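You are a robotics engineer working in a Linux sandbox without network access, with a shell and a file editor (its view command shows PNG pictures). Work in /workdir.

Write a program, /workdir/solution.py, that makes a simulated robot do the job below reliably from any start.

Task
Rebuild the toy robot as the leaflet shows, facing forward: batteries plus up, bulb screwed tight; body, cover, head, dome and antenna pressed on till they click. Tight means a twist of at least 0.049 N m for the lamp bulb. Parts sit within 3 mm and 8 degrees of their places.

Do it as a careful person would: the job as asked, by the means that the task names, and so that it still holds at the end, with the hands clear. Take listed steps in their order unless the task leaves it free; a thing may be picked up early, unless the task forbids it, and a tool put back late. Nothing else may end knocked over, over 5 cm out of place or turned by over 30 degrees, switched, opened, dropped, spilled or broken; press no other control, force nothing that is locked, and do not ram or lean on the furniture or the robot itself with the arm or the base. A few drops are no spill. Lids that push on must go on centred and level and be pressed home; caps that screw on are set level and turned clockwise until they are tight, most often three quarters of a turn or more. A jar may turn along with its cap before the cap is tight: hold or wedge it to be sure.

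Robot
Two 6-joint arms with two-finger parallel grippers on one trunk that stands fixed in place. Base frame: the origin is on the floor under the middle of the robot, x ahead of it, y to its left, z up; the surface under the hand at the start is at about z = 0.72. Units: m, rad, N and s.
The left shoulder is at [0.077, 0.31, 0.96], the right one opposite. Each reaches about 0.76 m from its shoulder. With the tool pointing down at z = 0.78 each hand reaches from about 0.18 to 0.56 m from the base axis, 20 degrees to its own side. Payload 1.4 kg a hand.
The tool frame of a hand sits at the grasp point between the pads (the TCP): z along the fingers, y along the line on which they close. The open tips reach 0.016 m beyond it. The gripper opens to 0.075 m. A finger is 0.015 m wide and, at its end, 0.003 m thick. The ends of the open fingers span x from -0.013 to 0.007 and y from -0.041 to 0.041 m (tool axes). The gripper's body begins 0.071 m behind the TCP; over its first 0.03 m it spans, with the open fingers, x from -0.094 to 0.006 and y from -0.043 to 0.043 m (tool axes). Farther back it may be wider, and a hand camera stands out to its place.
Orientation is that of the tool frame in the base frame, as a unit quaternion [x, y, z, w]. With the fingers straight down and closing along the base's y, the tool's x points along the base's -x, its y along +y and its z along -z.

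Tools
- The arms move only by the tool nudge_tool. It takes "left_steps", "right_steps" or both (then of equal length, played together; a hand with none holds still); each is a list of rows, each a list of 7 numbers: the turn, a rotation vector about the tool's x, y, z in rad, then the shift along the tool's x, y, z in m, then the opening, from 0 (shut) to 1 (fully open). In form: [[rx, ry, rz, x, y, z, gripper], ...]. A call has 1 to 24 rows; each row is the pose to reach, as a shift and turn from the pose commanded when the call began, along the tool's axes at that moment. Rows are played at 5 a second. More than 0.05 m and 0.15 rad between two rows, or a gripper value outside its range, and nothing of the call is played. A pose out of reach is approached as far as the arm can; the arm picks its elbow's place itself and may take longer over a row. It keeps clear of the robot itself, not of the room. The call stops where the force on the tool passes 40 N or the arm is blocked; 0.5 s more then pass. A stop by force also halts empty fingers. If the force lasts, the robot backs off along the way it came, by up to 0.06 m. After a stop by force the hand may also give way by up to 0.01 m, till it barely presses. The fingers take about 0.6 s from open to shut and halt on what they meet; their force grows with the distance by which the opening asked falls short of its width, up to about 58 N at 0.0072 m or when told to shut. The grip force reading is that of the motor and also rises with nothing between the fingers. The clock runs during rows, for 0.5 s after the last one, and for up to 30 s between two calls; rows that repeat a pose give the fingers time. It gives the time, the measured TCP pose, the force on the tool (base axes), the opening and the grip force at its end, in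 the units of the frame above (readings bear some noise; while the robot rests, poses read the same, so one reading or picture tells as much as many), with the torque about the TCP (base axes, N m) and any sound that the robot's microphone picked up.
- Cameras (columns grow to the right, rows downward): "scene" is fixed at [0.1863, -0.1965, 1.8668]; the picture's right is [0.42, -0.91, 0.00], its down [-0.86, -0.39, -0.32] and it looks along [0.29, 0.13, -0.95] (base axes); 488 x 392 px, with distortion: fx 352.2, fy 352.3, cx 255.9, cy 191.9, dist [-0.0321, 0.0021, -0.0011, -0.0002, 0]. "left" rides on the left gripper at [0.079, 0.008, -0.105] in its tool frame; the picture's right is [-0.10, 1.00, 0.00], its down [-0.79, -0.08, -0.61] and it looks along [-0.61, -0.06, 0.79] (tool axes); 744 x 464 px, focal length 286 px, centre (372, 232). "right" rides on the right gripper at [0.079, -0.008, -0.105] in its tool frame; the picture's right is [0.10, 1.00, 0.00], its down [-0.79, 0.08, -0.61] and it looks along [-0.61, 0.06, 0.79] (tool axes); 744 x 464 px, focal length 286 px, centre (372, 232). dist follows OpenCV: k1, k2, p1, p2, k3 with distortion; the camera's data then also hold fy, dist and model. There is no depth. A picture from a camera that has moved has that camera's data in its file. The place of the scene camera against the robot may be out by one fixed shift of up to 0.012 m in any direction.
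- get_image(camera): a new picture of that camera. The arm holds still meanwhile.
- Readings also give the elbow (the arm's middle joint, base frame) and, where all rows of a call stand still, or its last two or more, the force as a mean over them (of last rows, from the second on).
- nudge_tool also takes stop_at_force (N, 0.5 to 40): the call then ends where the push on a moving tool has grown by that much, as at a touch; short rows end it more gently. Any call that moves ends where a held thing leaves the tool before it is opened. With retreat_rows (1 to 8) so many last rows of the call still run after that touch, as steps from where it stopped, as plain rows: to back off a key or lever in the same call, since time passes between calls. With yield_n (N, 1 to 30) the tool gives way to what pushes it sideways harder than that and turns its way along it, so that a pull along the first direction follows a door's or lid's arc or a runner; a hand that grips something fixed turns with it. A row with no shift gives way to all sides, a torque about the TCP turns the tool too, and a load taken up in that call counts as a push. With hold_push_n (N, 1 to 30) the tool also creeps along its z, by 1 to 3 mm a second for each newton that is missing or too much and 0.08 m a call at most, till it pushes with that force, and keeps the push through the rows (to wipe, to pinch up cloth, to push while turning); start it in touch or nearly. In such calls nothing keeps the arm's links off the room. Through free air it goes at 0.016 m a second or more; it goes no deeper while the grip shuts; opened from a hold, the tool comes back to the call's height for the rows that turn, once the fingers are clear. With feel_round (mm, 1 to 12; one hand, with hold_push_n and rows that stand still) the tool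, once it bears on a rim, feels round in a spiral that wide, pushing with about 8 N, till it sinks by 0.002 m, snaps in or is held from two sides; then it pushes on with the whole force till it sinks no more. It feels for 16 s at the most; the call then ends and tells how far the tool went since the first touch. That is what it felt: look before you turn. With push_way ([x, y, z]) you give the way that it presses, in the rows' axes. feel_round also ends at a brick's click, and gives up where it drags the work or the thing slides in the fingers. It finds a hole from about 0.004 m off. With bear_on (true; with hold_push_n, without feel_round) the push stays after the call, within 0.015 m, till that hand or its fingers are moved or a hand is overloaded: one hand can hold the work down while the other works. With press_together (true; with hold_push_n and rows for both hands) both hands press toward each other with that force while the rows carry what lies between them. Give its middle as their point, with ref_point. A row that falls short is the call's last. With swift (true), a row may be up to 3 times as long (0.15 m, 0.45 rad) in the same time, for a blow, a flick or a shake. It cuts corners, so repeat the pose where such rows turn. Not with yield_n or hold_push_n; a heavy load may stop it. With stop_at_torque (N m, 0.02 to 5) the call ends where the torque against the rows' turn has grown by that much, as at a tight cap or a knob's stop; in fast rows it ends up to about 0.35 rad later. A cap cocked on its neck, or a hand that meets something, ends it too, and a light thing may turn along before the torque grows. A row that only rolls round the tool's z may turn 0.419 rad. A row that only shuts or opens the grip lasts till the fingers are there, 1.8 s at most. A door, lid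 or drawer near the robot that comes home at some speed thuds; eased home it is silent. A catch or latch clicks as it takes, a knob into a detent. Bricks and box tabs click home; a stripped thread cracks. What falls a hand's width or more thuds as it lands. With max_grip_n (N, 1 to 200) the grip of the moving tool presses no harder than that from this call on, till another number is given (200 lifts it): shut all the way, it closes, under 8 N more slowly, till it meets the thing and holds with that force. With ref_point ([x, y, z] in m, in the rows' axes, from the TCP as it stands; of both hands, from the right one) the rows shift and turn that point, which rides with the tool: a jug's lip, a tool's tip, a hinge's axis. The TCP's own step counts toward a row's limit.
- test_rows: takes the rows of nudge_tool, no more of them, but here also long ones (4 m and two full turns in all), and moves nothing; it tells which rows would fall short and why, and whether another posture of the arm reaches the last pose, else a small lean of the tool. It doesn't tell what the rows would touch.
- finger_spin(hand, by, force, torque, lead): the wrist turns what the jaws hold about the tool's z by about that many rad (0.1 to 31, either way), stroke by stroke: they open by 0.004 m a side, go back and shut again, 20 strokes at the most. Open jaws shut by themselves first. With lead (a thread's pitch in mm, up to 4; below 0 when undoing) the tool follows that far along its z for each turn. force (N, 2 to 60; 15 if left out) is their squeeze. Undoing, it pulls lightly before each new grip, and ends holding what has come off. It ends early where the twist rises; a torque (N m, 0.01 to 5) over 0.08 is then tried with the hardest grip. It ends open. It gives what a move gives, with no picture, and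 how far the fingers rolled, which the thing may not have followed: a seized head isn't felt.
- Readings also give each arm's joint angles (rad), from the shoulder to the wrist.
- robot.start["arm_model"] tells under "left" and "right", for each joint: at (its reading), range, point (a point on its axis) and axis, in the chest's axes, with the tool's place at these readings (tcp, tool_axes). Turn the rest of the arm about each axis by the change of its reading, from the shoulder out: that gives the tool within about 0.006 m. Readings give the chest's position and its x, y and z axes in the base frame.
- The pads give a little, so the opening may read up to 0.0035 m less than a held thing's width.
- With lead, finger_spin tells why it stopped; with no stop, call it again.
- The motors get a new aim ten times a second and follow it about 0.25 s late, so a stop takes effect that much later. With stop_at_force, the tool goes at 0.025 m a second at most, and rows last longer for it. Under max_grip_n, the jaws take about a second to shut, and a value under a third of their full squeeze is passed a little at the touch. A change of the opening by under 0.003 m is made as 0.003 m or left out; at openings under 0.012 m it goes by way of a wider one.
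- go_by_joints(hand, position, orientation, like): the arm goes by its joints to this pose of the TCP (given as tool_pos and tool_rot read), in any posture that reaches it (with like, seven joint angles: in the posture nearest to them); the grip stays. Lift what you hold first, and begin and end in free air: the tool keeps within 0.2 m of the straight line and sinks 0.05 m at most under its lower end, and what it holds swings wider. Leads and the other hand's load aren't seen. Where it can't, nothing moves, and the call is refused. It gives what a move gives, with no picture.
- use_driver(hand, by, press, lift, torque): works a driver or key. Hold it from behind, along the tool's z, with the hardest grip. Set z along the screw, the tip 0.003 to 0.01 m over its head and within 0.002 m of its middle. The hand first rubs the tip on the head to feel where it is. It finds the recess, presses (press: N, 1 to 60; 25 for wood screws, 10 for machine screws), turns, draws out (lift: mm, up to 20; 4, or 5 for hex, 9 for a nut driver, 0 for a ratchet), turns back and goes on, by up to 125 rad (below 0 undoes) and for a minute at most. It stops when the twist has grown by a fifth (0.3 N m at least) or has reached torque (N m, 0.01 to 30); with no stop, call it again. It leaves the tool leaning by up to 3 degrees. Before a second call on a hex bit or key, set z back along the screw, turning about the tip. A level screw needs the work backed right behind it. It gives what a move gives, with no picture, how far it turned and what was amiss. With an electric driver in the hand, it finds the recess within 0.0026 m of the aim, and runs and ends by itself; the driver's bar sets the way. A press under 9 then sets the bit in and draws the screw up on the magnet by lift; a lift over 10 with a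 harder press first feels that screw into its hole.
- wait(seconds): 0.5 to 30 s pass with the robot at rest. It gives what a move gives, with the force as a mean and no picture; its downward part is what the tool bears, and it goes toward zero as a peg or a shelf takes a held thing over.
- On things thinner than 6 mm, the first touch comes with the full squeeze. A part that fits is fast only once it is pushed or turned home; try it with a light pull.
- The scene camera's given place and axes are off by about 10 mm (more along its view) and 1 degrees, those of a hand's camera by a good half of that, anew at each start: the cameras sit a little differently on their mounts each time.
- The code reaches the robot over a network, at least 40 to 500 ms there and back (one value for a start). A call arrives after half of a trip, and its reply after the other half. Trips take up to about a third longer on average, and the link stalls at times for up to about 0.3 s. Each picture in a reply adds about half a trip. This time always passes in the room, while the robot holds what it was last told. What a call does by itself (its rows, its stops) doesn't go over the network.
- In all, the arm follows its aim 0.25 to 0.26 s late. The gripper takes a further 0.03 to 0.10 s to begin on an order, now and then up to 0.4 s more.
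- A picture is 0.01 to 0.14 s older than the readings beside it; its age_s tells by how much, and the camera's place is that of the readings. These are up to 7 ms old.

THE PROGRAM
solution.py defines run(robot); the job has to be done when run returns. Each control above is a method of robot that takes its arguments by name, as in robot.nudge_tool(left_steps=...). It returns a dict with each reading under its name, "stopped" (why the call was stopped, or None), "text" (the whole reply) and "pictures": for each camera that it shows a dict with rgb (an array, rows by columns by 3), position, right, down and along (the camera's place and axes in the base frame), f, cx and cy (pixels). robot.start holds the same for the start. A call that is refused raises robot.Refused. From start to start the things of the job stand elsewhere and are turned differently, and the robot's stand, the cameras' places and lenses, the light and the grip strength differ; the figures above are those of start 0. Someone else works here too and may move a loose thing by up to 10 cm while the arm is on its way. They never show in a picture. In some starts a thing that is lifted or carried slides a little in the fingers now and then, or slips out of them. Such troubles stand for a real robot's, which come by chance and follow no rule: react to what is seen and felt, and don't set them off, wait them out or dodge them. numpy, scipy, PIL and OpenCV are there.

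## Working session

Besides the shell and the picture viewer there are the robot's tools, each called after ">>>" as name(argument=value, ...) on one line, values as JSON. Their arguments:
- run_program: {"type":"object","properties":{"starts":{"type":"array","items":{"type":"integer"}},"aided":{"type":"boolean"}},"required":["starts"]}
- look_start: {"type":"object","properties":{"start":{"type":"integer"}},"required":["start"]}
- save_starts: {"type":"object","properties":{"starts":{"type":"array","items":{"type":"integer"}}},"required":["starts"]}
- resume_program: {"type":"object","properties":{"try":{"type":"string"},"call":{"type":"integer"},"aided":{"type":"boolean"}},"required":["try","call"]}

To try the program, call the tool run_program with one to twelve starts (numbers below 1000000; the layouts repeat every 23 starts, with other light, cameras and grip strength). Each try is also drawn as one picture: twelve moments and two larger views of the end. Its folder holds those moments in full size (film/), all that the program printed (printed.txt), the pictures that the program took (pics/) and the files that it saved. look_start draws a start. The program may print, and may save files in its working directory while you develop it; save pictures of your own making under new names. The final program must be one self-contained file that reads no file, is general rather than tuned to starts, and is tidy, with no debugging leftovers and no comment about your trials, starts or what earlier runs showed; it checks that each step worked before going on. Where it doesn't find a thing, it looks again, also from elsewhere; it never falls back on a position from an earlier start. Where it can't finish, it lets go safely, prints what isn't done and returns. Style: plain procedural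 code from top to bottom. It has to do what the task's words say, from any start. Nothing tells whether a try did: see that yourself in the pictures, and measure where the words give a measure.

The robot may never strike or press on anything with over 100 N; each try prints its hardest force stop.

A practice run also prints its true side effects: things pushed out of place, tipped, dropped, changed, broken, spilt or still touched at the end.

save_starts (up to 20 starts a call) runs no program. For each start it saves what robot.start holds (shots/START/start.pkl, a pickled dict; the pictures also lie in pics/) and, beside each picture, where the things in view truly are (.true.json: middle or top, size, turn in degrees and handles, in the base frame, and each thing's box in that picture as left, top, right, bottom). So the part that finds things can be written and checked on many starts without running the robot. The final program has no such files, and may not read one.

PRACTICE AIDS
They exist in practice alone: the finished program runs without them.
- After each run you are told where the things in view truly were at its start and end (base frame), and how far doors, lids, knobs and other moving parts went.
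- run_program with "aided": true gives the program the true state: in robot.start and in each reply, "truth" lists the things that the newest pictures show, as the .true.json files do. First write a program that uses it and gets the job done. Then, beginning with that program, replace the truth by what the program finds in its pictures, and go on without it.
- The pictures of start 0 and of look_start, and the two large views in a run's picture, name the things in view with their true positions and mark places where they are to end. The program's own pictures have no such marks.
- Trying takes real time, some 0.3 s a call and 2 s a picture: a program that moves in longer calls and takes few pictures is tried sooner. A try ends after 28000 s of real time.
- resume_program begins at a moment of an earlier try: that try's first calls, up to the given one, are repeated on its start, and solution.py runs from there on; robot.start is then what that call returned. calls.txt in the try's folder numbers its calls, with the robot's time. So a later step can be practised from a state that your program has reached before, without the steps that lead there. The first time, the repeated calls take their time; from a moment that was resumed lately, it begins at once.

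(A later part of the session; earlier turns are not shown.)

```bash
cd /workdir; cat src/d_world.py src/e_room.py src/f_motion.py
```

```text
# ---------------------------------------------------------------- One Kalman filter for the things and the arms' errors

PARTS = ['base', 'leg 1', 'leg 2', 'body', 'battery 1', 'battery 2', 'panel', 'cover', 'arm 1', 'arm 2', 'head', 'bulb', 'dome', 'antenna']
FOAMS = ['rack', 'tray']
BLOCKS = ['stand'] + [f'{hand} {what}' for hand in SIDE for what in ('shoulder', 'camera', 'offset', 'sag', 'drift')] + FOAMS + PARTS
SPAN = {name: slice(6 * i, 6 * i + 6) for i, name in enumerate(BLOCKS)}
SIZE = 6 * len(BLOCKS)
DRIFT = np.array([1.2, 1.2, 1.5, 3, 3, 3]) * 1e-3

now = {}     # the robot, its last reply and the filter's covariance
arms = {}    # for each hand: its joints as read and as aimed, its jaws, its camera's colour gains
frames = {}  # for each thing, camera and shoulder: what it is on, and its pose there
errors = {}  # for each hand: its joints' offsets, their sag under the arm's weight, and the rest, which drifts


def kind_of(name):
    return name.split()[0]


def shape(name):
    return model_of(kind_of(name))


def known():
    return [name for name in FOAMS + PARTS if name in frames]


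def riding(parent):
    """The things that a hand or a thing carries."""
    return [name for name in known() if frames[name]['on'] == parent]


def enter(name, parent, T, covariance):
    frames[name] = dict(on=parent, pose=T, misses=0, trust=0, best=0)
    now['P'][SPAN[name]] = now['P'][:, SPAN[name]] = 0
    loosen(name, covariance)


def loosen(name, covariance):
    now['P'][SPAN[name], SPAN[name]] += covariance


def begin(robot):
    now.clear()
    now.update(robot=robot, reply=robot.start, P=np.zeros((SIZE, SIZE)), clicks=0, failed=[])
    frames.clear()
    enter('stand', 'room', np.eye(4), spread_about(np.eye(4), [0, 0, 0.9], [0.5, 0.8, 0.3], [6, 4, 4]))
    for hand in SIDE:
        q, picture = read_joints(hand, robot.start), robot.start['pictures'][hand]
        arms[hand] = dict(q=q, aim=q, opening=75 * MM, width=75 * MM, gain=np.ones(3), bias=np.zeros(6), drag=np.zeros((2, 6)))
        axes, _, more = np.linalg.svd(np.array([picture['right'], picture['down'], picture['along']]).T)
        enter(hand + ' shoulder', 'stand', np.eye(4), spread_about(np.eye(4), shoulder(hand), 0.3, 2))
        enter(hand + ' camera', hand, inv(forward(hand, q)) @ pose(axes @ more, picture['position']), spread(0.6, 5))
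        for what, sigma in dict(offset=np.array([1, 1, 1, 3, 3, 3]) * DEG, sag=np.array([0, 2, 2, 5, 5, 5]) * 1e-3, drift=DRIFT).items():
            errors[f'{hand} {what}'] = np.zeros(6)
            loosen(f'{hand} {what}', np.diag(sigma ** 2))


def take_in(reply):
    """Notes a reply's readings. The farther an arm has gone, the less is left of what was known of its drift."""
    now.update(reply=reply, clicks=now['clicks'] + ('click' in reply['text']))
    for hand, arm in arms.items():
        q, drift = read_joints(hand, reply), hand + ' drift'
        kept = np.exp(-np.linalg.norm(q - arm['q']) / 0.3)
        errors[drift] *= kept
        now['P'][SPAN[drift]] *= kept
        now['P'][:, SPAN[drift]] *= kept
        loosen(drift, np.diag((1 - kept ** 2) * DRIFT ** 2))
        arm.update(q=q, width=reply[hand + '_gripper_width'])


def joint_error(hand, q):
    return errors[hand + ' offset'] + errors[hand + ' sag'] * own_weight(q) + errors[hand + ' drift']


def step_up(name):
    """What a hand, camera or thing is on, and its pose there."""
    if name in SIDE:
        return name + ' shoulder', forward(name, arms[name]['q'] + joint_error(name, arms[name]['q']))
    return frames[name]['on'], frames[name]['pose']


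def where(name):
    if name == 'room':
        return np.eye(4)
    parent, T = step_up(name)
    return where(parent) @ T


def middle_of(name):
    return apply(where(name), shape(name)['middle'])


def sway(name):
    """The twist of a hand, camera or thing, in its own axes, for each number in the filter."""
    J = np.zeros((6, SIZE))
    if name == 'room':
        return J
    if name in SIDE:
        q = arms[name]['q']
        J[:, SPAN[name + ' offset']] = J[:, SPAN[name + ' drift']] = jacobian(name, q + joint_error(name, q))
        J[:, SPAN[name + ' sag']] = J[:, SPAN[name + ' offset']] * own_weight(q)
    else:
        J[:, SPAN[name]] = np.eye(6)
    parent, T = step_up(name)
    return J + adjoint(inv(T)) @ sway(parent)


def relative(frame, name):
    """The pose of a thing in a frame, and its sway there."""
    T = inv(where(frame)) @ where(name)
    return T, sway(name) - adjoint(inv(T)) @ sway(frame)


def learn(J, information, pull):
    PJ = now['P'] @ J.T
    gain = PJ @ np.linalg.inv(np.eye(len(J)) + information @ J @ PJ)
    P = now['P'] - gain @ information @ PJ.T
    now['P'], change = (P + P.T) / 2, gain @ pull
    for name, frame in frames.items():
        frame['pose'] = frame['pose'] @ twist(change[SPAN[name]])
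    for name in errors:
        errors[name] += change[SPAN[name]]


def assume(frame, name, wanted, point, degrees, millimetres):
    """Tells the filter that a thing has this pose in a frame, within so much about and along the frame's axes at one of its points."""
    T, J = relative(frame, name)
    A = adjoint(inv(pose(wanted[:3, :3].T, point)))
    firm = np.linalg.inv(spread(degrees, millimetres))
    learn(A @ J, firm, firm @ A @ untwist(inv(T) @ wanted))


def move_onto(parent, name):
    """From now on the thing goes with this parent."""
    T, J = relative(parent, name)
    F = np.eye(SIZE)
    F[SPAN[name]] = J
    now['P'] = F @ now['P'] @ F.T
    frames[name].update(on=parent, pose=T)


def disturb(name, degrees, millimetres):
    """The thing may have moved by so much about and along the room's axes."""
    loosen(name, spread_about(where(name), shape(name)['middle'], degrees, millimetres))


def relabel(name, S):
    """Turns the thing's own frame."""
    F = np.eye(SIZE)
    F[SPAN[name], SPAN[name]] = adjoint(inv(S))
    now['P'] = F @ now['P'] @ F.T
    frames[name]['pose'] = frames[name]['pose'] @ S


def tool_at(hand, q):
    return where(hand + ' shoulder') @ forward(hand, q + joint_error(hand, q))


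def joints_for(hand, T):
    """The joint readings at which the tool truly has these poses."""
    q = backward(hand, inv(where(hand + ' shoulder')) @ T)
    return q - joint_error(hand, q)


# ---------------------------------------------------------------- Keeping clear of things

AMPLE = 0.03
APART = 0.01  # more room between the two arms
TRUNK = (0.14, 1.03)  # how far forward and up the robot's own stand and shoulders go


@functools.cache
def gripper_balls(opening):
    """Balls (x, y, z, radius) that fill the fingers and then the gripper's body and camera, for an opening in mm."""
    balls = []
    for z, count in ((13.5, 4), (9.5, 5), (5, 5), (0, 5), (-6, 5), (-13, 5), (-22, 4), (-32, 4), (-44, 3), (-57, 4)):
        x, inner, outer = np.reshape([np.interp(-z, -FINGER[:, 0], column) for column in FINGER[:, 1:].T], (2, 3)).T
        radius = (outer - inner) / 2
        ends = np.c_[x + radius * BOTH, inner + radius + opening / 2, [z, z], radius]
        balls += [ball * [1, s, 1, 1] for ball in np.linspace(*ends, count) for s in BOTH]
    balls += [(x, y, -77, 16) for x in (-80, -56, -32, -8) for y in (-34, -12, 12, 34)]
    balls += [(x, y, -60, 8) for x in (-84, -68) for y in np.linspace(-1, 1, 6) * max(30, opening / 2 + 13)]
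    balls += [(-44, 0, z, 34) for z in (-110, -140, -170)] + [(0, 0, -105, 15), (25, 0, -108, 15), (52, 0, -112, 16), (88, 0, -116, 24)]
    return np.array(balls) * MM


def depth_of(kind, grips):
    """How far back from each grip the fingers are clear of the thing."""
    model = model_of(kind)
    x, _, z, _ = np.moveaxis(placed(inv(grips), np.pad(np.vstack([model['skin'][:150, :3], model['corners']]), ((0, 0), (0, 1)))), -1, 0)
    return np.where(x < 9 * MM, 15 * MM + np.minimum(x + 7 * MM, 0) - z, 0).max(-1)


def back_of(kind, grips):
    """From how far back the hand sets out for each grip."""
    return np.maximum(depth_of(kind, grips) + 0.012, 0.03)


def placed(T, balls):
    points = balls[:, :3] @ np.swapaxes(T[..., :3, :3], -1, -2) + T[..., None, :3, 3]
    return np.concatenate([points, np.broadcast_to(balls[:, 3:], points.shape[:-1] + (1,))], -1)


def thing_balls(name):
    points = np.vstack([shape(name)['skin'][:60, :3], shape(name)['corners'][::len(shape(name)['corners']) // 24 + 1]])
    return np.c_[points, np.zeros(len(points))]


def hand_balls(hand):
    """The gripper and what it holds, in the tool's frame."""
    load = [placed(frames[name]['pose'], thing_balls(name)) for name in riding(hand)]
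    return np.vstack([gripper_balls(round(arms[hand]['width'] / MM))] + load)


def arm_balls(hand, q):
    links = link_poses(hand, q + joint_error(hand, q))
    elbow, wrist, last = (links[i][..., :3, 3] for i in (2, 3, 4))
    points = np.stack([elbow + (wrist - elbow) * k / 4 for k in range(5)] + [last], -2)
    motors = placed(links[3], np.array([(60, 0, -40, 30)]) * MM), placed(links[4], np.array([(70, 0, -5, 36)]) * MM)
    return np.concatenate([np.concatenate([points, np.full(points.shape[:-1] + (1,), 0.045)], -1), *motors], -2)


def gap_to(model, T, balls):
    """The least distance from each set of balls to a model at T, up to an ample one."""
    flat, prisms = balls.reshape(-1, 4), model['prisms']
    gap = np.full(len(flat), AMPLE)
    points = apply(inv(T), flat[:, :3])
    low, high = model['corners'].min(0), model['corners'].max(0)
    near = np.flatnonzero(np.maximum(low - points, points - high).max(1) < flat[:, 3] + AMPLE)
    d = np.abs(points[near, None] - prisms[:, :3]) - prisms[:, 3:6]
    side = np.linalg.norm(np.maximum(d[..., :2], 0), axis=2) + np.minimum(d[..., :2].max(2), 0) - prisms[:, 6]
    d = np.hypot(np.maximum(side, 0), np.maximum(d[..., 2], 0)) + np.minimum(np.maximum(side, d[..., 2]), 0)
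    gap[near] = np.minimum(AMPLE, d.min(1) - flat[near, 3])
    return gap.reshape(balls.shape[:-1]).min(-1)


def gap_to_room(balls, leave_out=()):
    """The same to the table, the robot's trunk and all that stands about."""
    x, z = balls[..., 0] - balls[..., 3], balls[..., 2] - balls[..., 3]
    gap = np.minimum(np.minimum(z - TABLE, np.maximum(x - TRUNK[0], z - TRUNK[1])).min(-1), AMPLE)
    low, high = (balls[..., :3] - balls[..., 3:]).reshape(-1, 3).min(0), (balls[..., :3] + balls[..., 3:]).reshape(-1, 3).max(0)
    for name in known() + ['shop'] * ('shop' in now):
        T = now['shop'] if name == 'shop' else where(name)
        middle = apply(T, shape(name)['middle'])
        if name not in leave_out and np.linalg.norm(middle - np.clip(middle, low, high)) < shape(name)['radius'] + AMPLE:
            gap = np.minimum(gap, gap_to(shape(name), T, balls))
    return gap


def gap_to_arm(hand, q, balls):
    """The same to an arm at these joint angles."""
    own = hand_balls(hand)
    own = np.vstack([placed(tool_at(hand, q), own[(own[:, 3] > 0.005) | (np.arange(len(own)) % 5 == 0)]), arm_balls(hand, q)])
    flat = balls.reshape(-1, 4)
    gap = np.full(len(flat), AMPLE)
    reach = flat[:, 3:] + 0.045 + APART + AMPLE
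    near = np.flatnonzero(((flat[:, :3] > own[:, :3].min(0) - reach) & (flat[:, :3] < own[:, :3].max(0) + reach)).all(1))
    gap[near] = np.minimum(AMPLE, (cdist(flat[near, :3], own[:, :3]) - own[:, 3]).min(1) - flat[near, 3] - APART)
    return gap.reshape(balls.shape[:-1]).min(-1)


def gap_at(hand, q, other_arm=True):
    """How clear of everything the arm, with its jaws and load as they are, would be at these joint angles."""
    balls = np.concatenate([placed(tool_at(hand, q), hand_balls(hand)), arm_balls(hand, q)], -2)
    gap = gap_to_room(balls, riding(hand) + riding(OTHER[hand]))
    return np.minimum(gap, gap_to_arm(OTHER[hand], arms[OTHER[hand]]['q'], balls)) if other_arm else gap


def travel_of(a, b):
    """About how far (m) the gripper goes between two sets of joint angles."""
    return np.linalg.norm((a - b) * [0.45, 0.45, 0.35, 0.2, 0.17, 0.1], axis=-1)


def find_way(hand, goal):
    """Closely spaced joint angles that lead clear of everything to the goal, and the gap at each; None if there is no way."""
    ends = np.array([arms[hand]['q'], goal])
    tools, end_gaps = tool_at(hand, ends), gap_at(hand, ends)
    if end_gaps[1] < -2 * MM:
        return None
    inward = unit((shoulder(hand) - tools[:, :3, 3]) * [1, 1, 0])
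    asides = [shift(inward * back + [0, 0, up]) @ tools for up in (0.02, 0.05, 0.1, 0.17) for back in (0, 0.04, 0.12)]
    asides += [tools @ rise(-back) for back in (0.03, 0.07, 0.12)]
    chance = np.random.default_rng(1)
    strays = ends[0] + chance.random((50, 1)) * (ends[1] - ends[0]) + chance.normal([0, -0.4, 0.1, 0, 0, 0], 0.3, (50, 6))
    nodes = np.vstack([joints_for(hand, np.vstack(asides)), strays])
    nodes = nodes[leeway(nodes) > 0.05]
    nodes = np.vstack([ends, nodes[gap_at(hand, nodes) > min(0.008, end_gaps.min())]])
    cost, legs = travel_of(nodes[:, None], nodes) + 0.04, {}
    for _ in range(150):
        came_from, route = dijkstra(cost, indices=1, return_predecessors=True)[1], [0]
        while route[-1] > 1 or len(route) == 1:
            route.append(came_from[route[-1]])
        if route[-1] < 0:
            return None
        for a, b in zip(route, route[1:]):
            if (a, b) not in legs:
                q = np.linspace(nodes[a], nodes[b], int(travel_of(nodes[a], nodes[b]) / 0.008) + 2)[1:]
                legs[a, b] = q, gap_at(hand, q)
                needed = np.minimum(0.018, (end_gaps - 2 * MM + 0.15 * travel_of(q[:, None], ends)).min(1))
                if (legs[a, b][1] < needed).any():
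                    cost[a, b] = cost[b, a] = np.inf
                    break
        else:
            return [np.concatenate(part) for part in zip(*[legs[leg] for leg in zip(route, route[1:])])]
    return None


# ---------------------------------------------------------------- Moving soft arms

STIFFNESS = np.array([80, 80, 80, 10, 10, 10.0])                # N m / rad
FRICTION = np.array([5.5, 7, 4.5, 9, 9.5, 9]) * 1e-3            # how far an unloaded joint trails its aim as it slides
JUMP = np.array([1.2, 3, 3, 1.8, 1.8, 2]) * 1e-3                # how far off a short slide may end
CREEPING = np.array([0.055, 0.01, 0.025, 0.05, 0.035, 0.05])    # the share of a smaller lead that a joint makes up in a second
WEIGHTS = dict(base=5, body=1.4, cover=0.6, head=0.6, leg=0.45, battery=0.23, arm=0.25)  # N
SLIDES = np.array(list(itertools.product((False, True), repeat=6)))
ROW_TIME = 0.2


def leads(hand, q):
    """How far the aim must lead each joint to bear the weights, and how much farther to make it slide."""
    load = [(WEIGHTS.get(kind_of(name), 0.1), 6, apply(frames[name]['pose'], shape(name)['middle'])) for name in riding(hand)]
    own, load = own_weight(q), own_weight(q, load)
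    return arms[hand]['bias'] - (0.04 * own + load) / STIFFNESS, FRICTION + np.abs(own + load) * [0, 0.14, 0.14, 0.07, 0.07, 0] / STIFFNESS


def at_rest(hand):
    """The aim that leaves the joints unstrained where they stand."""
    return arms[hand]['q'] + leads(hand, arms[hand]['q'])[0]


def rows_for(hand, aims):
    steps = inv(forward(hand, arms[hand]['aim'])) @ forward(hand, np.array(aims))
    return [untwist(step).tolist() + [float(np.clip(arms[hand]['opening'] / (75 * MM), 0, 1))] for step in steps]


def play(hand, aims, opening=None, **options):
    """Plays joint aims as rows. After a stop the arm is eased where it stands."""
    arm = arms[hand]
    arm['opening'] = arm['opening'] if opening is None else min(opening, 75 * MM)
    aims, rows = np.clip(aims, LOWEST - [0, 0, 0.1, 0, 0, 0], HIGHEST), []
    for a, b in zip([arm['aim'], *aims], aims):
        step = inv(forward(hand, a)) @ forward(hand, b)
        rows += list(np.linspace(a, b, int(max(np.linalg.norm(step[:3, 3]) / 0.044, angle_of(step) / 0.135)) + 2)[1:])
    for first in range(0, len(rows), 24):
        reply = now['robot'].nudge_tool(**{hand + '_steps': rows_for(hand, rows[first:first + 24])}, **options)
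        take_in(reply)
        arm['aim'] = rows[:first + 24][-1]
        if reply['stopped'] or 'out of reach' in reply['text']:
            ease(hand)
            raise RuntimeError(f'the {hand} arm was stopped ({reply["stopped"] or "out of reach"})')


def ease(hand):
    """Sets the arm's aim to where it stands."""
    arms[hand]['aim'] = np.clip(at_rest(hand), LOWEST - [0, 0, 0.1, 0, 0, 0], HIGHEST)
    T = forward(hand, arms[hand]['aim'])
    try:
        take_in(now['robot'].go_by_joints(hand=hand, position=T[:3, 3].tolist(), orientation=Rotation.from_matrix(T[:3, :3]).as_quat().tolist(),
                                          like=list(now['reply'][hand + '_joint angles'])))
    except now['robot'].Refused:
        print(f'The {hand} arm could not be eased.')


def follow(hand, way, opening=None, **options):
    """Leads the joints along a way by as much as they trail, and leaves them unstrained at its end."""
    arm, (bearing, friction) = arms[hand], leads(hand, way)
    steps, sense = np.diff([arm['q'], *way], axis=0), [np.zeros(6)]
    for step in steps:
        sense.append(np.clip(sense[-1] + step / 0.003, -1, 1))
    aims = way + bearing + friction * sense[1:]
    play(hand, [*aims, aims[-1], aims[-1], way[-1] + bearing[-1]], opening, **options)
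    return np.abs(steps[-5:].sum(0)) > 0.02


def glide(hand, T, pace=0.008, opening=None, **options):
    """Moves the tool in a straight line, by so much a row."""
    start = where(hand)
    change = untwist(inv(start) @ T)
    count = int(max(np.linalg.norm(change[3:]), 0.1 * np.linalg.norm(change[:3])) / pace) + 2
    way = joints_for(hand, np.array([start @ twist(change * (k + 1) / count) for k in range(count)]))
    if leeway(way).min() < -0.02:
        raise RuntimeError(f'a pose is out of the {hand} arm\'s reach')
    follow(hand, way, opening, **options)


def passable(hand, way, then):
    """Asks the robot whether an arm could go this way, and then the other arm that, without meeting each other or its body."""
    way, other = way[np.linspace(len(way) - 1, 0, min(len(way), 20)).astype(int)[::-1]], OTHER[hand]
    rows = {hand + '_steps': rows_for(hand, [*way] + [way[-1]] * len(then)), other + '_steps': rows_for(other, [arms[other]['aim']] * len(way) + [*then])}
    return 'would meet' not in now['robot'].test_rows(**rows)['text']


def go(hand, goal, opening=None, beside=None):
    """Takes the arm to these joint angles by a clear way, slowly where that is narrow.

    The other arm makes room if it must, unless it is to stay and to go on through the joint angles given as beside.
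    """
    arm, other = arms[hand], OTHER[hand]
    if opening is not None and abs(opening - arm['opening']) > 2 * MM:
        set_jaws(hand, opening)
    found = find_way(hand, goal)
    if found is None or not passable(hand, found[0], beside or []):
        if beside is None and travel_of(arms[other]['q'], home(other)) > 0.03:
            go(other, home(other), beside=[])
            return go(hand, goal, beside=[])
        raise RuntimeError(f'the {hand} arm has no clear way')
    way = np.vstack([arm['q'], found[0]])
    pace = np.minimum(np.clip(1.4 * found[1], 0.01, 0.04), 0.007 + 0.7 * travel_of(way[1:], goal))
    rows = np.r_[0, np.cumsum(travel_of(way[1:], way[:-1]) / pace)]
    times = np.linspace(0, rows[-1], int(rows[-1]) + 2)[1:]
    slid = follow(hand, np.array([np.interp(times, rows, joint) for joint in way.T]).T)
    if np.abs(arm['q'] - goal).max() > 0.06:
        ease(hand)
        raise RuntimeError(f'the {hand} arm fell short')
    arm.update(bias=arm['bias'] + 0.08 * slid * np.clip(goal - arm['q'], -0.008, 0.008), drag=np.zeros((2, 6)))


def home(hand):
    return backward(hand, shift([0.29, 0.4 * SIDE[hand], 0.97]) @ DOWN)


def set_jaws(hand, opening, **options):
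    play(hand, [arms[hand]['aim']], opening, **options)


def relax(hand):
    """Takes the strain off the joints where they stand."""
    play(hand, np.linspace(arms[hand]['aim'], at_rest(hand), 4)[1:])


def point_rates(hand, point):
    """How each joint turns the tool and shifts one of its points, in the room's axes."""
    q = arms[hand]['q']
    return adjoint(inv(pose(where(hand)[:3, :3].T, point))) @ jacobian(hand, q + joint_error(hand, q))


def miss_of(hand, T, point):
    """The turn and the shift of one of the tool's points that are still to be made, in the room's axes."""
    tool = where(hand)
    return np.r_[untwist(T @ inv(tool))[:3], apply(T, point) - apply(tool, point)]


def inch(hand, miss, rates):
    """Makes up a small miss by sliding as few joints as will do; the others creep, with leads too small to make them jump."""
    arm, (bearing, friction) = arms[hand], leads(hand, arms[hand]['q'])
    counts = np.where(SLIDES.any(1), 7, 18)
    reach = np.where(SLIDES, 0.03, 0.6 * friction * CREEPING * ROW_TIME * counts[:, None])
    scaled = rates * reach[:, None]
    pulls = np.linalg.inv(np.eye(6) + scaled @ np.swapaxes(scaled, 1, 2)) @ miss
    best = np.argmin(pulls @ miss + SLIDES @ np.sum((rates * JUMP) ** 2, 0))
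    step, slides, count, start = reach[best] * (pulls[best] @ scaled[best]), SLIDES[best], counts[best], arm['q']
    way, share = ((step > 0).astype(int), np.arange(6)), CREEPING * ROW_TIME * count
    trail = friction + arm['drag'][way]
    lead = np.where(slides, trail, np.minimum(1.5 * np.abs(step) / share, 0.6 * trail)) * np.sign(step)
    step = np.where(slides, step, lead * share)
    aims = start + bearing + lead + np.outer(np.minimum(np.arange(count) / (count - 4), 1), step)
    play(hand, [*aims, start + bearing + step])
    slid = slides | ((arm['q'] - start - step) * np.sign(step) > 0.002)
    arm['drag'][way] = np.where(slid, np.clip((aims[-1] - bearing - arm['q']) * np.sign(step) - friction, -0.005, 0.008), arm['drag'][way])


def bring(hand, T, point, degrees, millimetres, tries=5):
    """Brings the tool and one of its points this near to a pose."""
    weight = 1 / np.sqrt(np.diag(spread(degrees, millimetres)))
    if np.linalg.norm(miss_of(hand, T, point)[3:]) > 0.007:
        glide(hand, T, 0.005)
    for _ in range(tries):
        if np.linalg.norm(weight * miss_of(hand, T, point)) > 1:
            inch(hand, weight * miss_of(hand, T, point), weight[:, None] * point_rates(hand, point))


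def dip(hand, point, depth):
    """Lowers or raises a point of the tool by the shoulder alone. The other joints stick, so it keeps its line."""
    only, step = np.eye(6)[1], -depth / point_rates(hand, point)[5, 1]
    lead = at_rest(hand) + only * np.sign(step) * (leads(hand, arms[hand]['q'])[1] + arms[hand]['drag'][int(step > 0)])
    play(hand, [lead + only * step * share for share in (0, 0.25, 0.5, 0.75, 1, 1, 1)] + [at_rest(hand) + only * step])


def press(hand, point, force):
    """Bears straight down with a point of the tool, each joint leading by as much as it will give."""
    lead = -force * point_rates(hand, point)[5] / STIFFNESS
    aim = at_rest(hand) + lead + FRICTION * np.tanh(lead / 0.03)
    play(hand, [*np.linspace(arms[hand]['aim'], aim, 5)[1:], aim, aim])
```

```bash
cd /workdir; cat src/g_sight.py
```

```text
# ---------------------------------------------------------------- Seeing where things are

UP, X, Y = (0, 0), 0, 1
WAYS = dict(  # how each kind of thing may lie: an axis, and the degrees by which it is turned about that
    rack=[UP], tray=[UP], base=[UP], body=[(X, 90), (Y, 90), (Y, -90), UP, (X, -90)], cover=[UP],
    head=[UP, (X, 90), (X, -90), (Y, 90), (Y, -90), (X, 180)], arm=[UP, (X, 90), (X, -90)], panel=[UP, (X, 90), (X, -90)],
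    leg=[UP, (X, 90), (Y, 90)], battery=[UP, (X, 90)], dome=[UP, (X, 90), (X, 137), (X, 180)], bulb=[UP, (X, 90)], antenna=[(X, 90)])
TELLS = [  # a colour that gives a kind away, the least and most of it that shows (square mm), and the score that a fit must reach
    ('base', 'teal', 2500, 12000, 0.62), ('body', 'red', 1500, 10000, 0.62), ('cover', 'teal', 1500, 9000, 0.6), ('head', 'red', 25, 800, 0.61),
    ('arm', 'red', 50, 900, 0.63), ('panel', 'cream', 400, 3500, 0.55), ('leg', 'stripe', 50, 1200, 0.65), ('battery', 'green', 80, 800, 0.65),
    ('dome', 'red', 60, 330, 0.62), ('dome', 'glass', 500, 2500, 0.63), ('bulb', 'orange', 70, 450, 0.5), ('antenna', 'red', 40, 220, 0.56)]
BERTHS = [  # where a kind is kept on its foam (mm)
    ('cover', 'rack', (-30, -3, 16)), ('arm', 'rack', (-75, 65, 21)), ('arm', 'rack', (30, 65, 21)), ('panel', 'tray', (52, -65, 3.5))]
ROUND = ('battery', 'bulb', 'dome', 'antenna')
FOUND, SURE = 0.62, 0.75


def lying(kind, way):
    """The pose of a thing that lies in this way on the ground, with its middle over the origin."""
    R, model = turn(way[0], way[1] * DEG), model_of(kind)
    return shift(-np.r_[apply(R, model['middle'])[:2], apply(R, model['corners'])[:, 2].min()]) @ R


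def headings(kind, way, step):
    whole = step if kind in ROUND and way[1] % 180 == 0 else 180 if kind == 'leg' else 360
    return turn(2, np.arange(0, whole, step) * DEG)


@functools.cache
def lookalikes(kind):
    """The turns of a thing that change its looks only in details."""
    cube = [pose(R, np.zeros(3)) for R in np.round(Rotation.create_group('O').as_matrix())]
    turns = dict(head=cube, body=[R for R in cube if R[1, 1]], leg=[turn(2, np.pi / 2)], battery=[turn(0, np.pi)],
                 bulb=[turn(0, np.pi)], rack=[], tray=[], dome=[], antenna=[]).get(kind, [turn(2, np.pi)])
    centre = shift(dict(head=(0, 0, 0.02), body=(0, 0, 0.035), arm=(0.021, 0, 0)).get(kind, model_of(kind)['middle'] * [0, 0, 1]))
    return [centre @ R @ inv(centre) for R in turns if angle_of(R) > 0.1]


def evidence(found):
    return (found['score'] - 0.4) * found['shown']


def weigh_rivals(view, name, found, others, rivals):
    """Tries a fit's lookalikes, given as pairs of turn and lag. Gives the best fit and, if that is the same, the rivals still in the race."""
    prior = adjoint(shift(shape(name)['middle'])) @ spread(4, 4) @ adjoint(shift(-shape(name)['middle']))
    fits = [fit(view, shape(name), found['pose'] @ S, prior, others) for S in [np.eye(4)] + [S for S, _ in rivals]]
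    lags = [lag + evidence(fits[0]) - evidence(other) for (_, lag), other in zip(rivals, fits[1:])]
    if min(lags, default=0) < -1:
        return fits[1 + np.argmin(lags)], None
    return found, [(S, lag) for (S, _), lag in zip(rivals, lags) if lag < 5 + 0.15 * evidence(fits[0])]


def screens_for(eye, name, point, radius):
    """The grippers and the things that may hide a ball from a camera's pose."""
    screens = [(gripper_screens(round(arms[hand]['width'] / MM)), inv(where(hand)) @ eye, 1 * MM) for hand in SIDE]
    ray = point - eye[:3, 3]
    for other in known():
        to = middle_of(other) - eye[:3, 3]
        nearest = np.clip(to @ ray / (ray @ ray), 0, 1) * ray
        if other != name and np.linalg.norm(to - nearest) < radius + shape(other)['radius']:
            screens.append((shape(other)['screens'], inv(where(other)) @ eye, -0.7 * MM))
    return screens


def believe(view, model, T, J, found, coarseness=0.25):
    """Hands a fit to the filter. However many edges it rests on, it is good only to a part of a pixel."""
    point = apply(found['pose'], model['middle'])
    pixel, ray = coarseness * point[2] / view['f'], unit(apply(inv(found['pose']), np.zeros(3)) - model['middle'])
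    A = adjoint(shift(model['middle']))
    floor = np.diag([model['radius'] ** -2] * 3 + [1.0] * 3)
    floor[3:, 3:] += np.outer(ray, ray) * (point[2] / model['radius']) ** 2
    soften = np.linalg.inv(np.eye(6) + found['information'] @ A @ floor @ A.T * pixel ** 2) * ramp(found['score'], 0.3, 0.8) ** 2
    learn(J, soften @ found['information'], soften @ (found['pull'] + found['information'] @ untwist(inv(T) @ found['pose'])))


def fit_near(view, model, T, prior, others):
    """Fits a model that is expected at T, sliding it into place first where that is in doubt."""
    A = adjoint(shift(-model['middle']))
    about = A @ prior @ A.T
    scale = view['f'] / apply(T, model['middle'])[2]
    aside = scale * np.sqrt(np.trace((T[:3, :3] @ about[3:, 3:] @ T[:3, :3].T)[:2, :2]))
    turned = scale * model['radius'] * np.sqrt(np.trace(about[:3, :3]) / 6)
    starts = [T] * int(aside < 4) + [start for _, start in slide(view, model, T, 3 * aside + 4, others, 2) if aside > 1.5]
    widths = [width for width in (6, 4) if width < 2 * turned] + [2.5, 1.4, 0.8]
    return max((fit(view, model, start, prior, others, T, widths) for start in starts or [T]), key=lambda found: found['score'])


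def sight(view, hand, name):
    """Corrects a thing's place by a picture. Gives how well it showed, or None if too little of it is in view."""
    model, frame = shape(name), frames[name]
    T, J = relative(hand + ' camera', name)
    if apply(T, model['middle'])[2] < 0.04:
        return None
    others = screens_for(where(hand + ' camera'), name, middle_of(name), model['radius'])
    shown = outline(view, model, T, others)[2].sum()
    if shown < 9 or shown < 0.25 * outline(view | dict(centre=view['size'] * 5, size=view['size'] * 10), model, T)[2].sum():
        return None
    prior = J @ now['P'] @ J.T + spread(0.1, 0.1)
    found = fit_near(view, model, T, prior, others)
    if found['score'] < SURE:
        moved = spread_about(where(name), model['middle'], 5, 5)
        second = fit_near(view, model, T, prior + moved, others)
        if second['score'] > max(FOUND, found['score'] + 0.07) and second['shown'] > 0.7 * shown:
            found = second
            loosen(name, moved)
    frame['misses'] = (frame['misses'] + 1) * (found['score'] < 0.45)
    frame['trust'] = 0 if frame['misses'] else max(frame['trust'], quality(found))
    frame['best'] = max(frame['best'], frame['trust'])
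    if frame['misses']:
        return found['score']
    if frame.get('rivals') and frame['on'] == 'room':
        found, frame['rivals'] = weigh_rivals(view, name, found, others, frame['rivals'])
        if frame['rivals'] is None:
            adopt(view, hand, name, found)
            return found['score']
    believe(view, model, T, J, found)
    rest_on_ground(name)
    return found['score']


def ground_under(points):
    """The height of the table or of the foam under each point."""
    height = np.full(len(points), TABLE)
    for foam in set(FOAMS) & set(frames):
        height[(np.abs(apply(inv(where(foam)), points)[:, :2]) < [0.1, 0.095]).all(1)] = TABLE + 0.016
    return height


def rest_on_ground(name):
    """Once a thing is seen to lie flat on the table or on foam, tells the filter that it does so exactly."""
    frame, kind, T = frames[name], kind_of(name), where(name)
    if frame['on'] != 'room' or frame.get('resting'):
        return
    middle, corners = middle_of(name), apply(T, shape(name)['corners'])
    ground = np.full(1, TABLE) if name in FOAMS else ground_under(corners + 0.004 * unit(corners - middle))
    for way in WAYS[kind]:
        flat = lying(kind, way)
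        up = flat[2, :3] if kind not in ROUND else np.r_[np.linalg.norm(flat[2, :2]) * unit(T[2, :2]), flat[2, 2]]
        tilt = np.cross(T[:3, :3] @ up, [0, 0, 1])
        height = ground[0] + apply(flat, shape(name)['middle'])[2]
        sunk = ground[0] > TABLE and way == UP and kind in ('battery', 'panel', 'bulb', 'arm')
        if np.ptp(ground) == 0 and not sunk and T[2, :3] @ up > np.cos(8 * DEG) and abs(height - middle[2]) < (0.03 if name in FOAMS else 0.008):
            wanted = shift([*middle[:2], height]) @ twist([*tilt, 0, 0, 0]) @ shift(-middle) @ T
            slack = 3 if kind in ROUND and way != UP else 0.15
            assume('room', name, wanted, shape(name)['middle'], [slack, slack, 1e3], [1e4, 1e4, 0.4])
            frame['resting'] = True


def ray_point(view, eye, pixel, height):
    """Where a pixel's ray meets a height, and at what depth."""
    ray = eye[:3, :3] @ np.r_[(pixel - view['centre']) / view['f'], 1]
    depth = (height - eye[2, 3]) / min(ray[2], -1e-6)
    return eye[:3, 3] + depth * ray, depth


def loose_patches(view, hand, colour, least, most):
    """The pixels in the middle of those patches of a colour on the table that no known thing accounts for."""
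    eye, mask = where(hand + ' camera'), (view['colours'][COLOURS.index(colour)] > 128).astype(np.uint8)
    plain = colour in ('stripe', 'glass', 'cream')
    covers = [(gripper_screens(round(arms[h]['width'] / MM)), where(h)) for h in SIDE if plain or h == hand]
    covers += [(shape(name)['screens'], where(name)) for name in known() if not frames[name]['misses']
               and (colour == 'glass' if name in FOAMS else plain or COLOURS.index(colour) in shape(name)['skin'][:, 6])]
    covers += [(shape('shop')['screens'], now['shop'])] if 'shop' in now else []
    for screens, T in covers:
        for corners in screens['corners']:
            corners = apply(inv(eye) @ T, corners)
            if corners[:, 2].min() > 0.01:
                ring = cv2.convexHull(np.round(project(view, corners)).astype(np.int32))
                cv2.polylines(cv2.fillConvexPoly(mask, ring, 0), [ring], True, 0, 7)
    mask = cv2.morphologyEx(mask, cv2.MORPH_OPEN if colour == 'glass' else cv2.MORPH_CLOSE, np.ones((5, 5), np.uint8))
    _, _, boxes, pixels = cv2.connectedComponentsWithStats(mask)
    patches = []
    for area, pixel in sorted(zip(boxes[1:, 4], pixels[1:]), key=lambda patch: -patch[0])[:40]:
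        point, depth = ray_point(view, eye, pixel, TABLE + 0.025)
        area *= (depth / view['f'] / MM) ** 2 * depth / np.linalg.norm(point - eye[:3, 3])
        if least < area < most and 0.24 < point[0] < 0.78 and abs(point[1]) < 0.68 and depth < 0.45:
            patches.append(pixel)
    return patches[:5]


def search(view, hand, name, colour, pixel, least):
    """The best fit of a thing, lying in any of its ways, that puts one of its colours on a pixel; None if none is good."""
    kind, model, eye = kind_of(name), shape(name), where(hand + ' camera')
    point, depth = ray_point(view, eye, pixel, TABLE + 0.025)
    others = screens_for(eye, name, point, 1.5 * model['radius'])
    size = model['radius'] * view['f'] / depth
    telling, tries = model['skin'][model['skin'][:, 6] == COLOURS.index(colour)], []
    for way in WAYS[kind]:
        for T in rise(TABLE + 0.008 * (kind != 'base')) @ headings(kind, way, 15) @ lying(kind, way):
            facing = np.maximum(telling[:, 3:6] @ T[:3, :3].T @ unit(eye[:3, 3] - point), 0) + 1e-6
            spot = apply(T, facing @ telling[:, :3] / facing.sum())
            tries += slide(view, model, inv(eye) @ shift(ray_point(view, eye, pixel, spot[2])[0] - spot) @ T, 0.55 * size + 4, others[:2])
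    tries = sorted(tries, key=lambda pair: -pair[0])[:5]
    tries += [(1, inv(eye) @ where(foam) @ shift(np.multiply(berth, MM))) for kept, foam, berth in BERTHS if kept == kind and foam in frames]
    fits, centre = [], shift(model['middle'])
    for score, T in tries:
        for step in (14 * DEG, 14 * DEG, 7 * DEG) * (kind in ('head', 'body', 'dome')):
            turns = [T @ centre @ turn(axis, s * step) @ inv(centre) for axis in range(3) for s in BOTH]
            score, T = max([(score, T)] + [pair for U in turns for pair in slide(view, model, U, 6, others[:2])], key=lambda pair: pair[0])
        prior = spread_about(eye @ T, model['middle'], 8, 12)
        found = fit(view, model, T, prior, others, None, [w for w in (6, 4) if w < size / 10] + [2.5, 2, 1.4, 0.8])
        points, colours, _ = skin_points(view, model, found['pose'], others, None)
        off = np.linalg.norm(project(view, apply(found['pose'], points[colours == COLOURS.index(colour)])) - pixel, axis=1)
        fits += [found] * int(off.min(initial=1e3) < 0.45 * size and quality(found) > least)
    return max(fits, key=evidence, default=None)


def quality(found):
    return found['score'] * found['shown'] / (found['shown'] + 3)


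def adopt(view, hand, name, found):
    """Takes a thing that a search has found into the filter."""
    eye, rivals = where(hand + ' camera'), [(S, 0) for S in lookalikes(kind_of(name))]
    others = screens_for(eye, name, apply(eye @ found['pose'], shape(name)['middle']), shape(name)['radius'])
    found, left = weigh_rivals(view, name, found, others, rivals)
    enter(name, 'room', eye @ found['pose'], spread_about(eye @ found['pose'], shape(name)['middle'], 15, 40))
    frames[name].update(rivals=rivals if left is None else left, trust=quality(found), best=quality(found))
    believe(view, shape(name), *relative(hand + ' camera', name), found)
    rest_on_ground(name)
    if name == 'rack':
        now.setdefault('shop', where(name))


def strayed(name, T):
    """Whether a pose lies far from where a thing was once clearly seen."""
    return frames.get(name, {}).get('best', 0) > 0.7 and np.linalg.norm(T[:3, 3] - where(name)[:3, 3]) > 0.13


def spot_things(view, hand):
    """Searches a picture for all that is missing, the large things first."""
    for kind, colour, least, most, score in TELLS:
        names = [name for name in PARTS if kind_of(name) == kind and (name not in frames or frames[name]['on'] == 'room')]
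        for pixel in loose_patches(view, hand, colour, least, most) if names else []:
            name = min(names, key=trust_in)
            found = trust_in(name) < 0.72 and search(view, hand, name, colour, pixel, max(score, trust_in(name) + 0.02))
            if found and (quality(found) > 0.7 or not strayed(name, where(hand + ' camera') @ found['pose'])):
                adopt(view, hand, name, found)
        for name, foam, berth in [(name, foam, berth) for kept, foam, berth in BERTHS for name in names if kept == kind]:
            if not trust_in(foam) and trust_in(name) and where(name)[2, 2] > 0.9:
                eye, T = where(hand + ' camera'), where(name) @ shift(np.multiply(berth, -MM))
                others = screens_for(eye, foam, T[:3, 3], shape(foam)['radius'])
                found = fit_near(view, shape(foam), inv(eye) @ T, spread_about(T, np.multiply(berth, MM), 4, 6), others)
                if found['score'] > 0.7 and found['shown'] > 35:
                    adopt(view, hand, foam, found)
                    frames[name]['pose'] = where(foam) @ shift(np.multiply(berth, MM))
                    disturb(name, 4, 6)
                    sight(view, hand, name)


def trust_in(name):
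    """How well a thing has shown at best; nought if it has not been found, or was not where it should have shown."""
    return frames[name]['trust'] if name in frames else 0


def take_view(hand):
    picture = now['robot'].get_image(camera=hand)['pictures'][hand]
    gain = wood_balance(picture['rgb'])
    arms[hand]['gain'] = arms[hand]['gain'] if gain is None else gain
    return make_view(picture, arms[hand]['gain'])


def look(hand, names=None):
    """Takes a picture and corrects these things' places by it, or all places, searching it also for what is missing."""
    view = take_view(hand)
    scores = {name: sight(view, hand, name) or 0.0 for name in names or known() if name in frames}
    if names is None:
        spot_things(view, hand)
    return scores


def sight_fingers(view, hand):
    """Finds from the fingers in its picture how a camera sits on its hand."""
    model = finger_model(arms[hand]['width'] / MM)
    T, J = relative(hand + ' camera', hand)
    prior = J @ now['P'] @ J.T + spread(0.1, 0.1)
    starts = [pair for depth in np.arange(-15, 16, 5) * MM for pair in slide(view, model, rise(depth) @ T, 70)]
    fits = [fit(view, model, start, prior, (), T, (4, 2.5, 1.4, 0.8)) for start in [T] + [s for _, s in sorted(starts, key=lambda pair: -pair[0])[:3]]]
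    found = max(fits, key=lambda f: f['edges'])
    if found['edges'] > 0.6:
        believe(view, model, T, J, found, 1.0)
    return found['edges'] > 0.6


def viewpoints(hand, points, distance, tilt, across):
    """Joint angles, the best first, for a camera to see these points from about this far and this many degrees off the vertical."""
    target, other = points.mean(0), OTHER[hand]
    grid = np.meshgrid(np.arange(-180, 180, 15), np.arange(10, 81, 10), np.array([0.88, 1, 1.15, 1.35, 1.6, 2]) * distance)
    azimuth, slope, far = (values.ravel() for values in grid)
    gaze = shift(target) @ turn(2, azimuth * DEG) @ turn(1, np.pi - slope * DEG) @ rise(-far)
    screens = [(shape(name)['screens'], inv(where(name))) for name in known() if np.linalg.norm(middle_of(name) - target) < 0.25]
    screens += [(gripper_screens(round(arms[other]['width'] / MM)), inv(where(other)))] * bool(riding(other))
    unseen = [np.any([hidden(some, apply(T, point), apply(T, gaze[:, :3, 3]), -1.5 * MM) for some, T in screens] + [far < 0], 0) for point in points]
    cost = 2.5 * np.mean(unseen, 0) + ((slope - tilt) / 35) ** 2 + 2 * np.abs(np.log(far / distance))
    cost += 0 if across is None else 2 * (gaze[:, :3, 2] @ unit(across)) ** 2
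    roll, aside = (values.ravel() for values in np.meshgrid(np.arange(-90, 91, 22.5), (-30, 0, 30)))
    eyes = gaze[:, None] @ (turn(2, (roll + 90) * DEG) @ turn(1, aside * DEG) @ turn(0, -23 * DEG))
    q = joints_for(hand, eyes.reshape(-1, 4, 4) @ inv(frames[hand + ' camera']['pose']))
    cost = (cost[:, None] + (roll / 200) ** 2 + (aside / 70) ** 2).ravel() + 0.7 * travel_of(q, arms[hand]['q'])
    return q[leeway(q) > 0.08][np.argsort(cost[leeway(q) > 0.08])]


def aim_camera(hand, points, distance, tilt, across=None, beside=None):
    """Takes a camera to a viewpoint, looking across a given way if it can and clear of the other arm at the joint angles beside it."""
    choices = viewpoints(hand, points, distance, tilt, across)
    for _ in range(12):
        clear = []
        while len(choices) and not np.any(clear):
            choices = choices[len(clear):]
            q = choices[:80]
            balls = np.concatenate([placed(tool_at(hand, q), hand_balls(hand)), arm_balls(hand, q)], 1)
            gaps = [gap_to_arm(OTHER[hand], other, balls) for other in beside or []] + [gap_at(hand, q, False)] if len(q) else [[]]
            clear = np.min(gaps, 0) > 0.018
        if not np.any(clear):
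            break
        choices = choices[np.argmax(clear):]
        try:
            return go(hand, choices[0], beside=beside)
        except RuntimeError:
            choices = choices[travel_of(choices, choices[0]) > 0.07]
    raise RuntimeError(f'the {hand} camera has no view of the place')


def calibrate_camera(hand):
    """Shows the camera its own fingers, at two openings, against the bare table."""
    for place in ([0.31, 0.43, 0.87], [0.29, 0.33, 0.87], [0.33, 0.5, 0.87]):
        go(hand, backward(hand, shift(np.multiply(place, [1, SIDE[hand], 1])) @ DOWN))
        seen = []
        for opening in (75, 30):
            set_jaws(hand, opening * MM)
            seen.append(sight_fingers(take_view(hand), hand))
        set_jaws(hand, 75 * MM)
        if all(seen):
            return
    raise RuntimeError(f'the {hand} camera does not show its fingers')


def lookouts(hand, swings):
    """Joint angles from which a camera sees the middle, the far and the near part of the table, at these swings of the arm."""
    poses = []
    for out, height, lean in ((0.45, 0.90, 18), (0.53, 0.89, 32), (0.33, 0.91, 6)):
        poses += [shift(shoulder(hand) * [1, 1, 0]) @ turn(2, swing * DEG) @ shift([out, 0, height]) @ turn(1, -lean * DEG) @ DOWN for swing in swings]
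        swings = swings[::-1]
    return joints_for(hand, np.array(poses))
```

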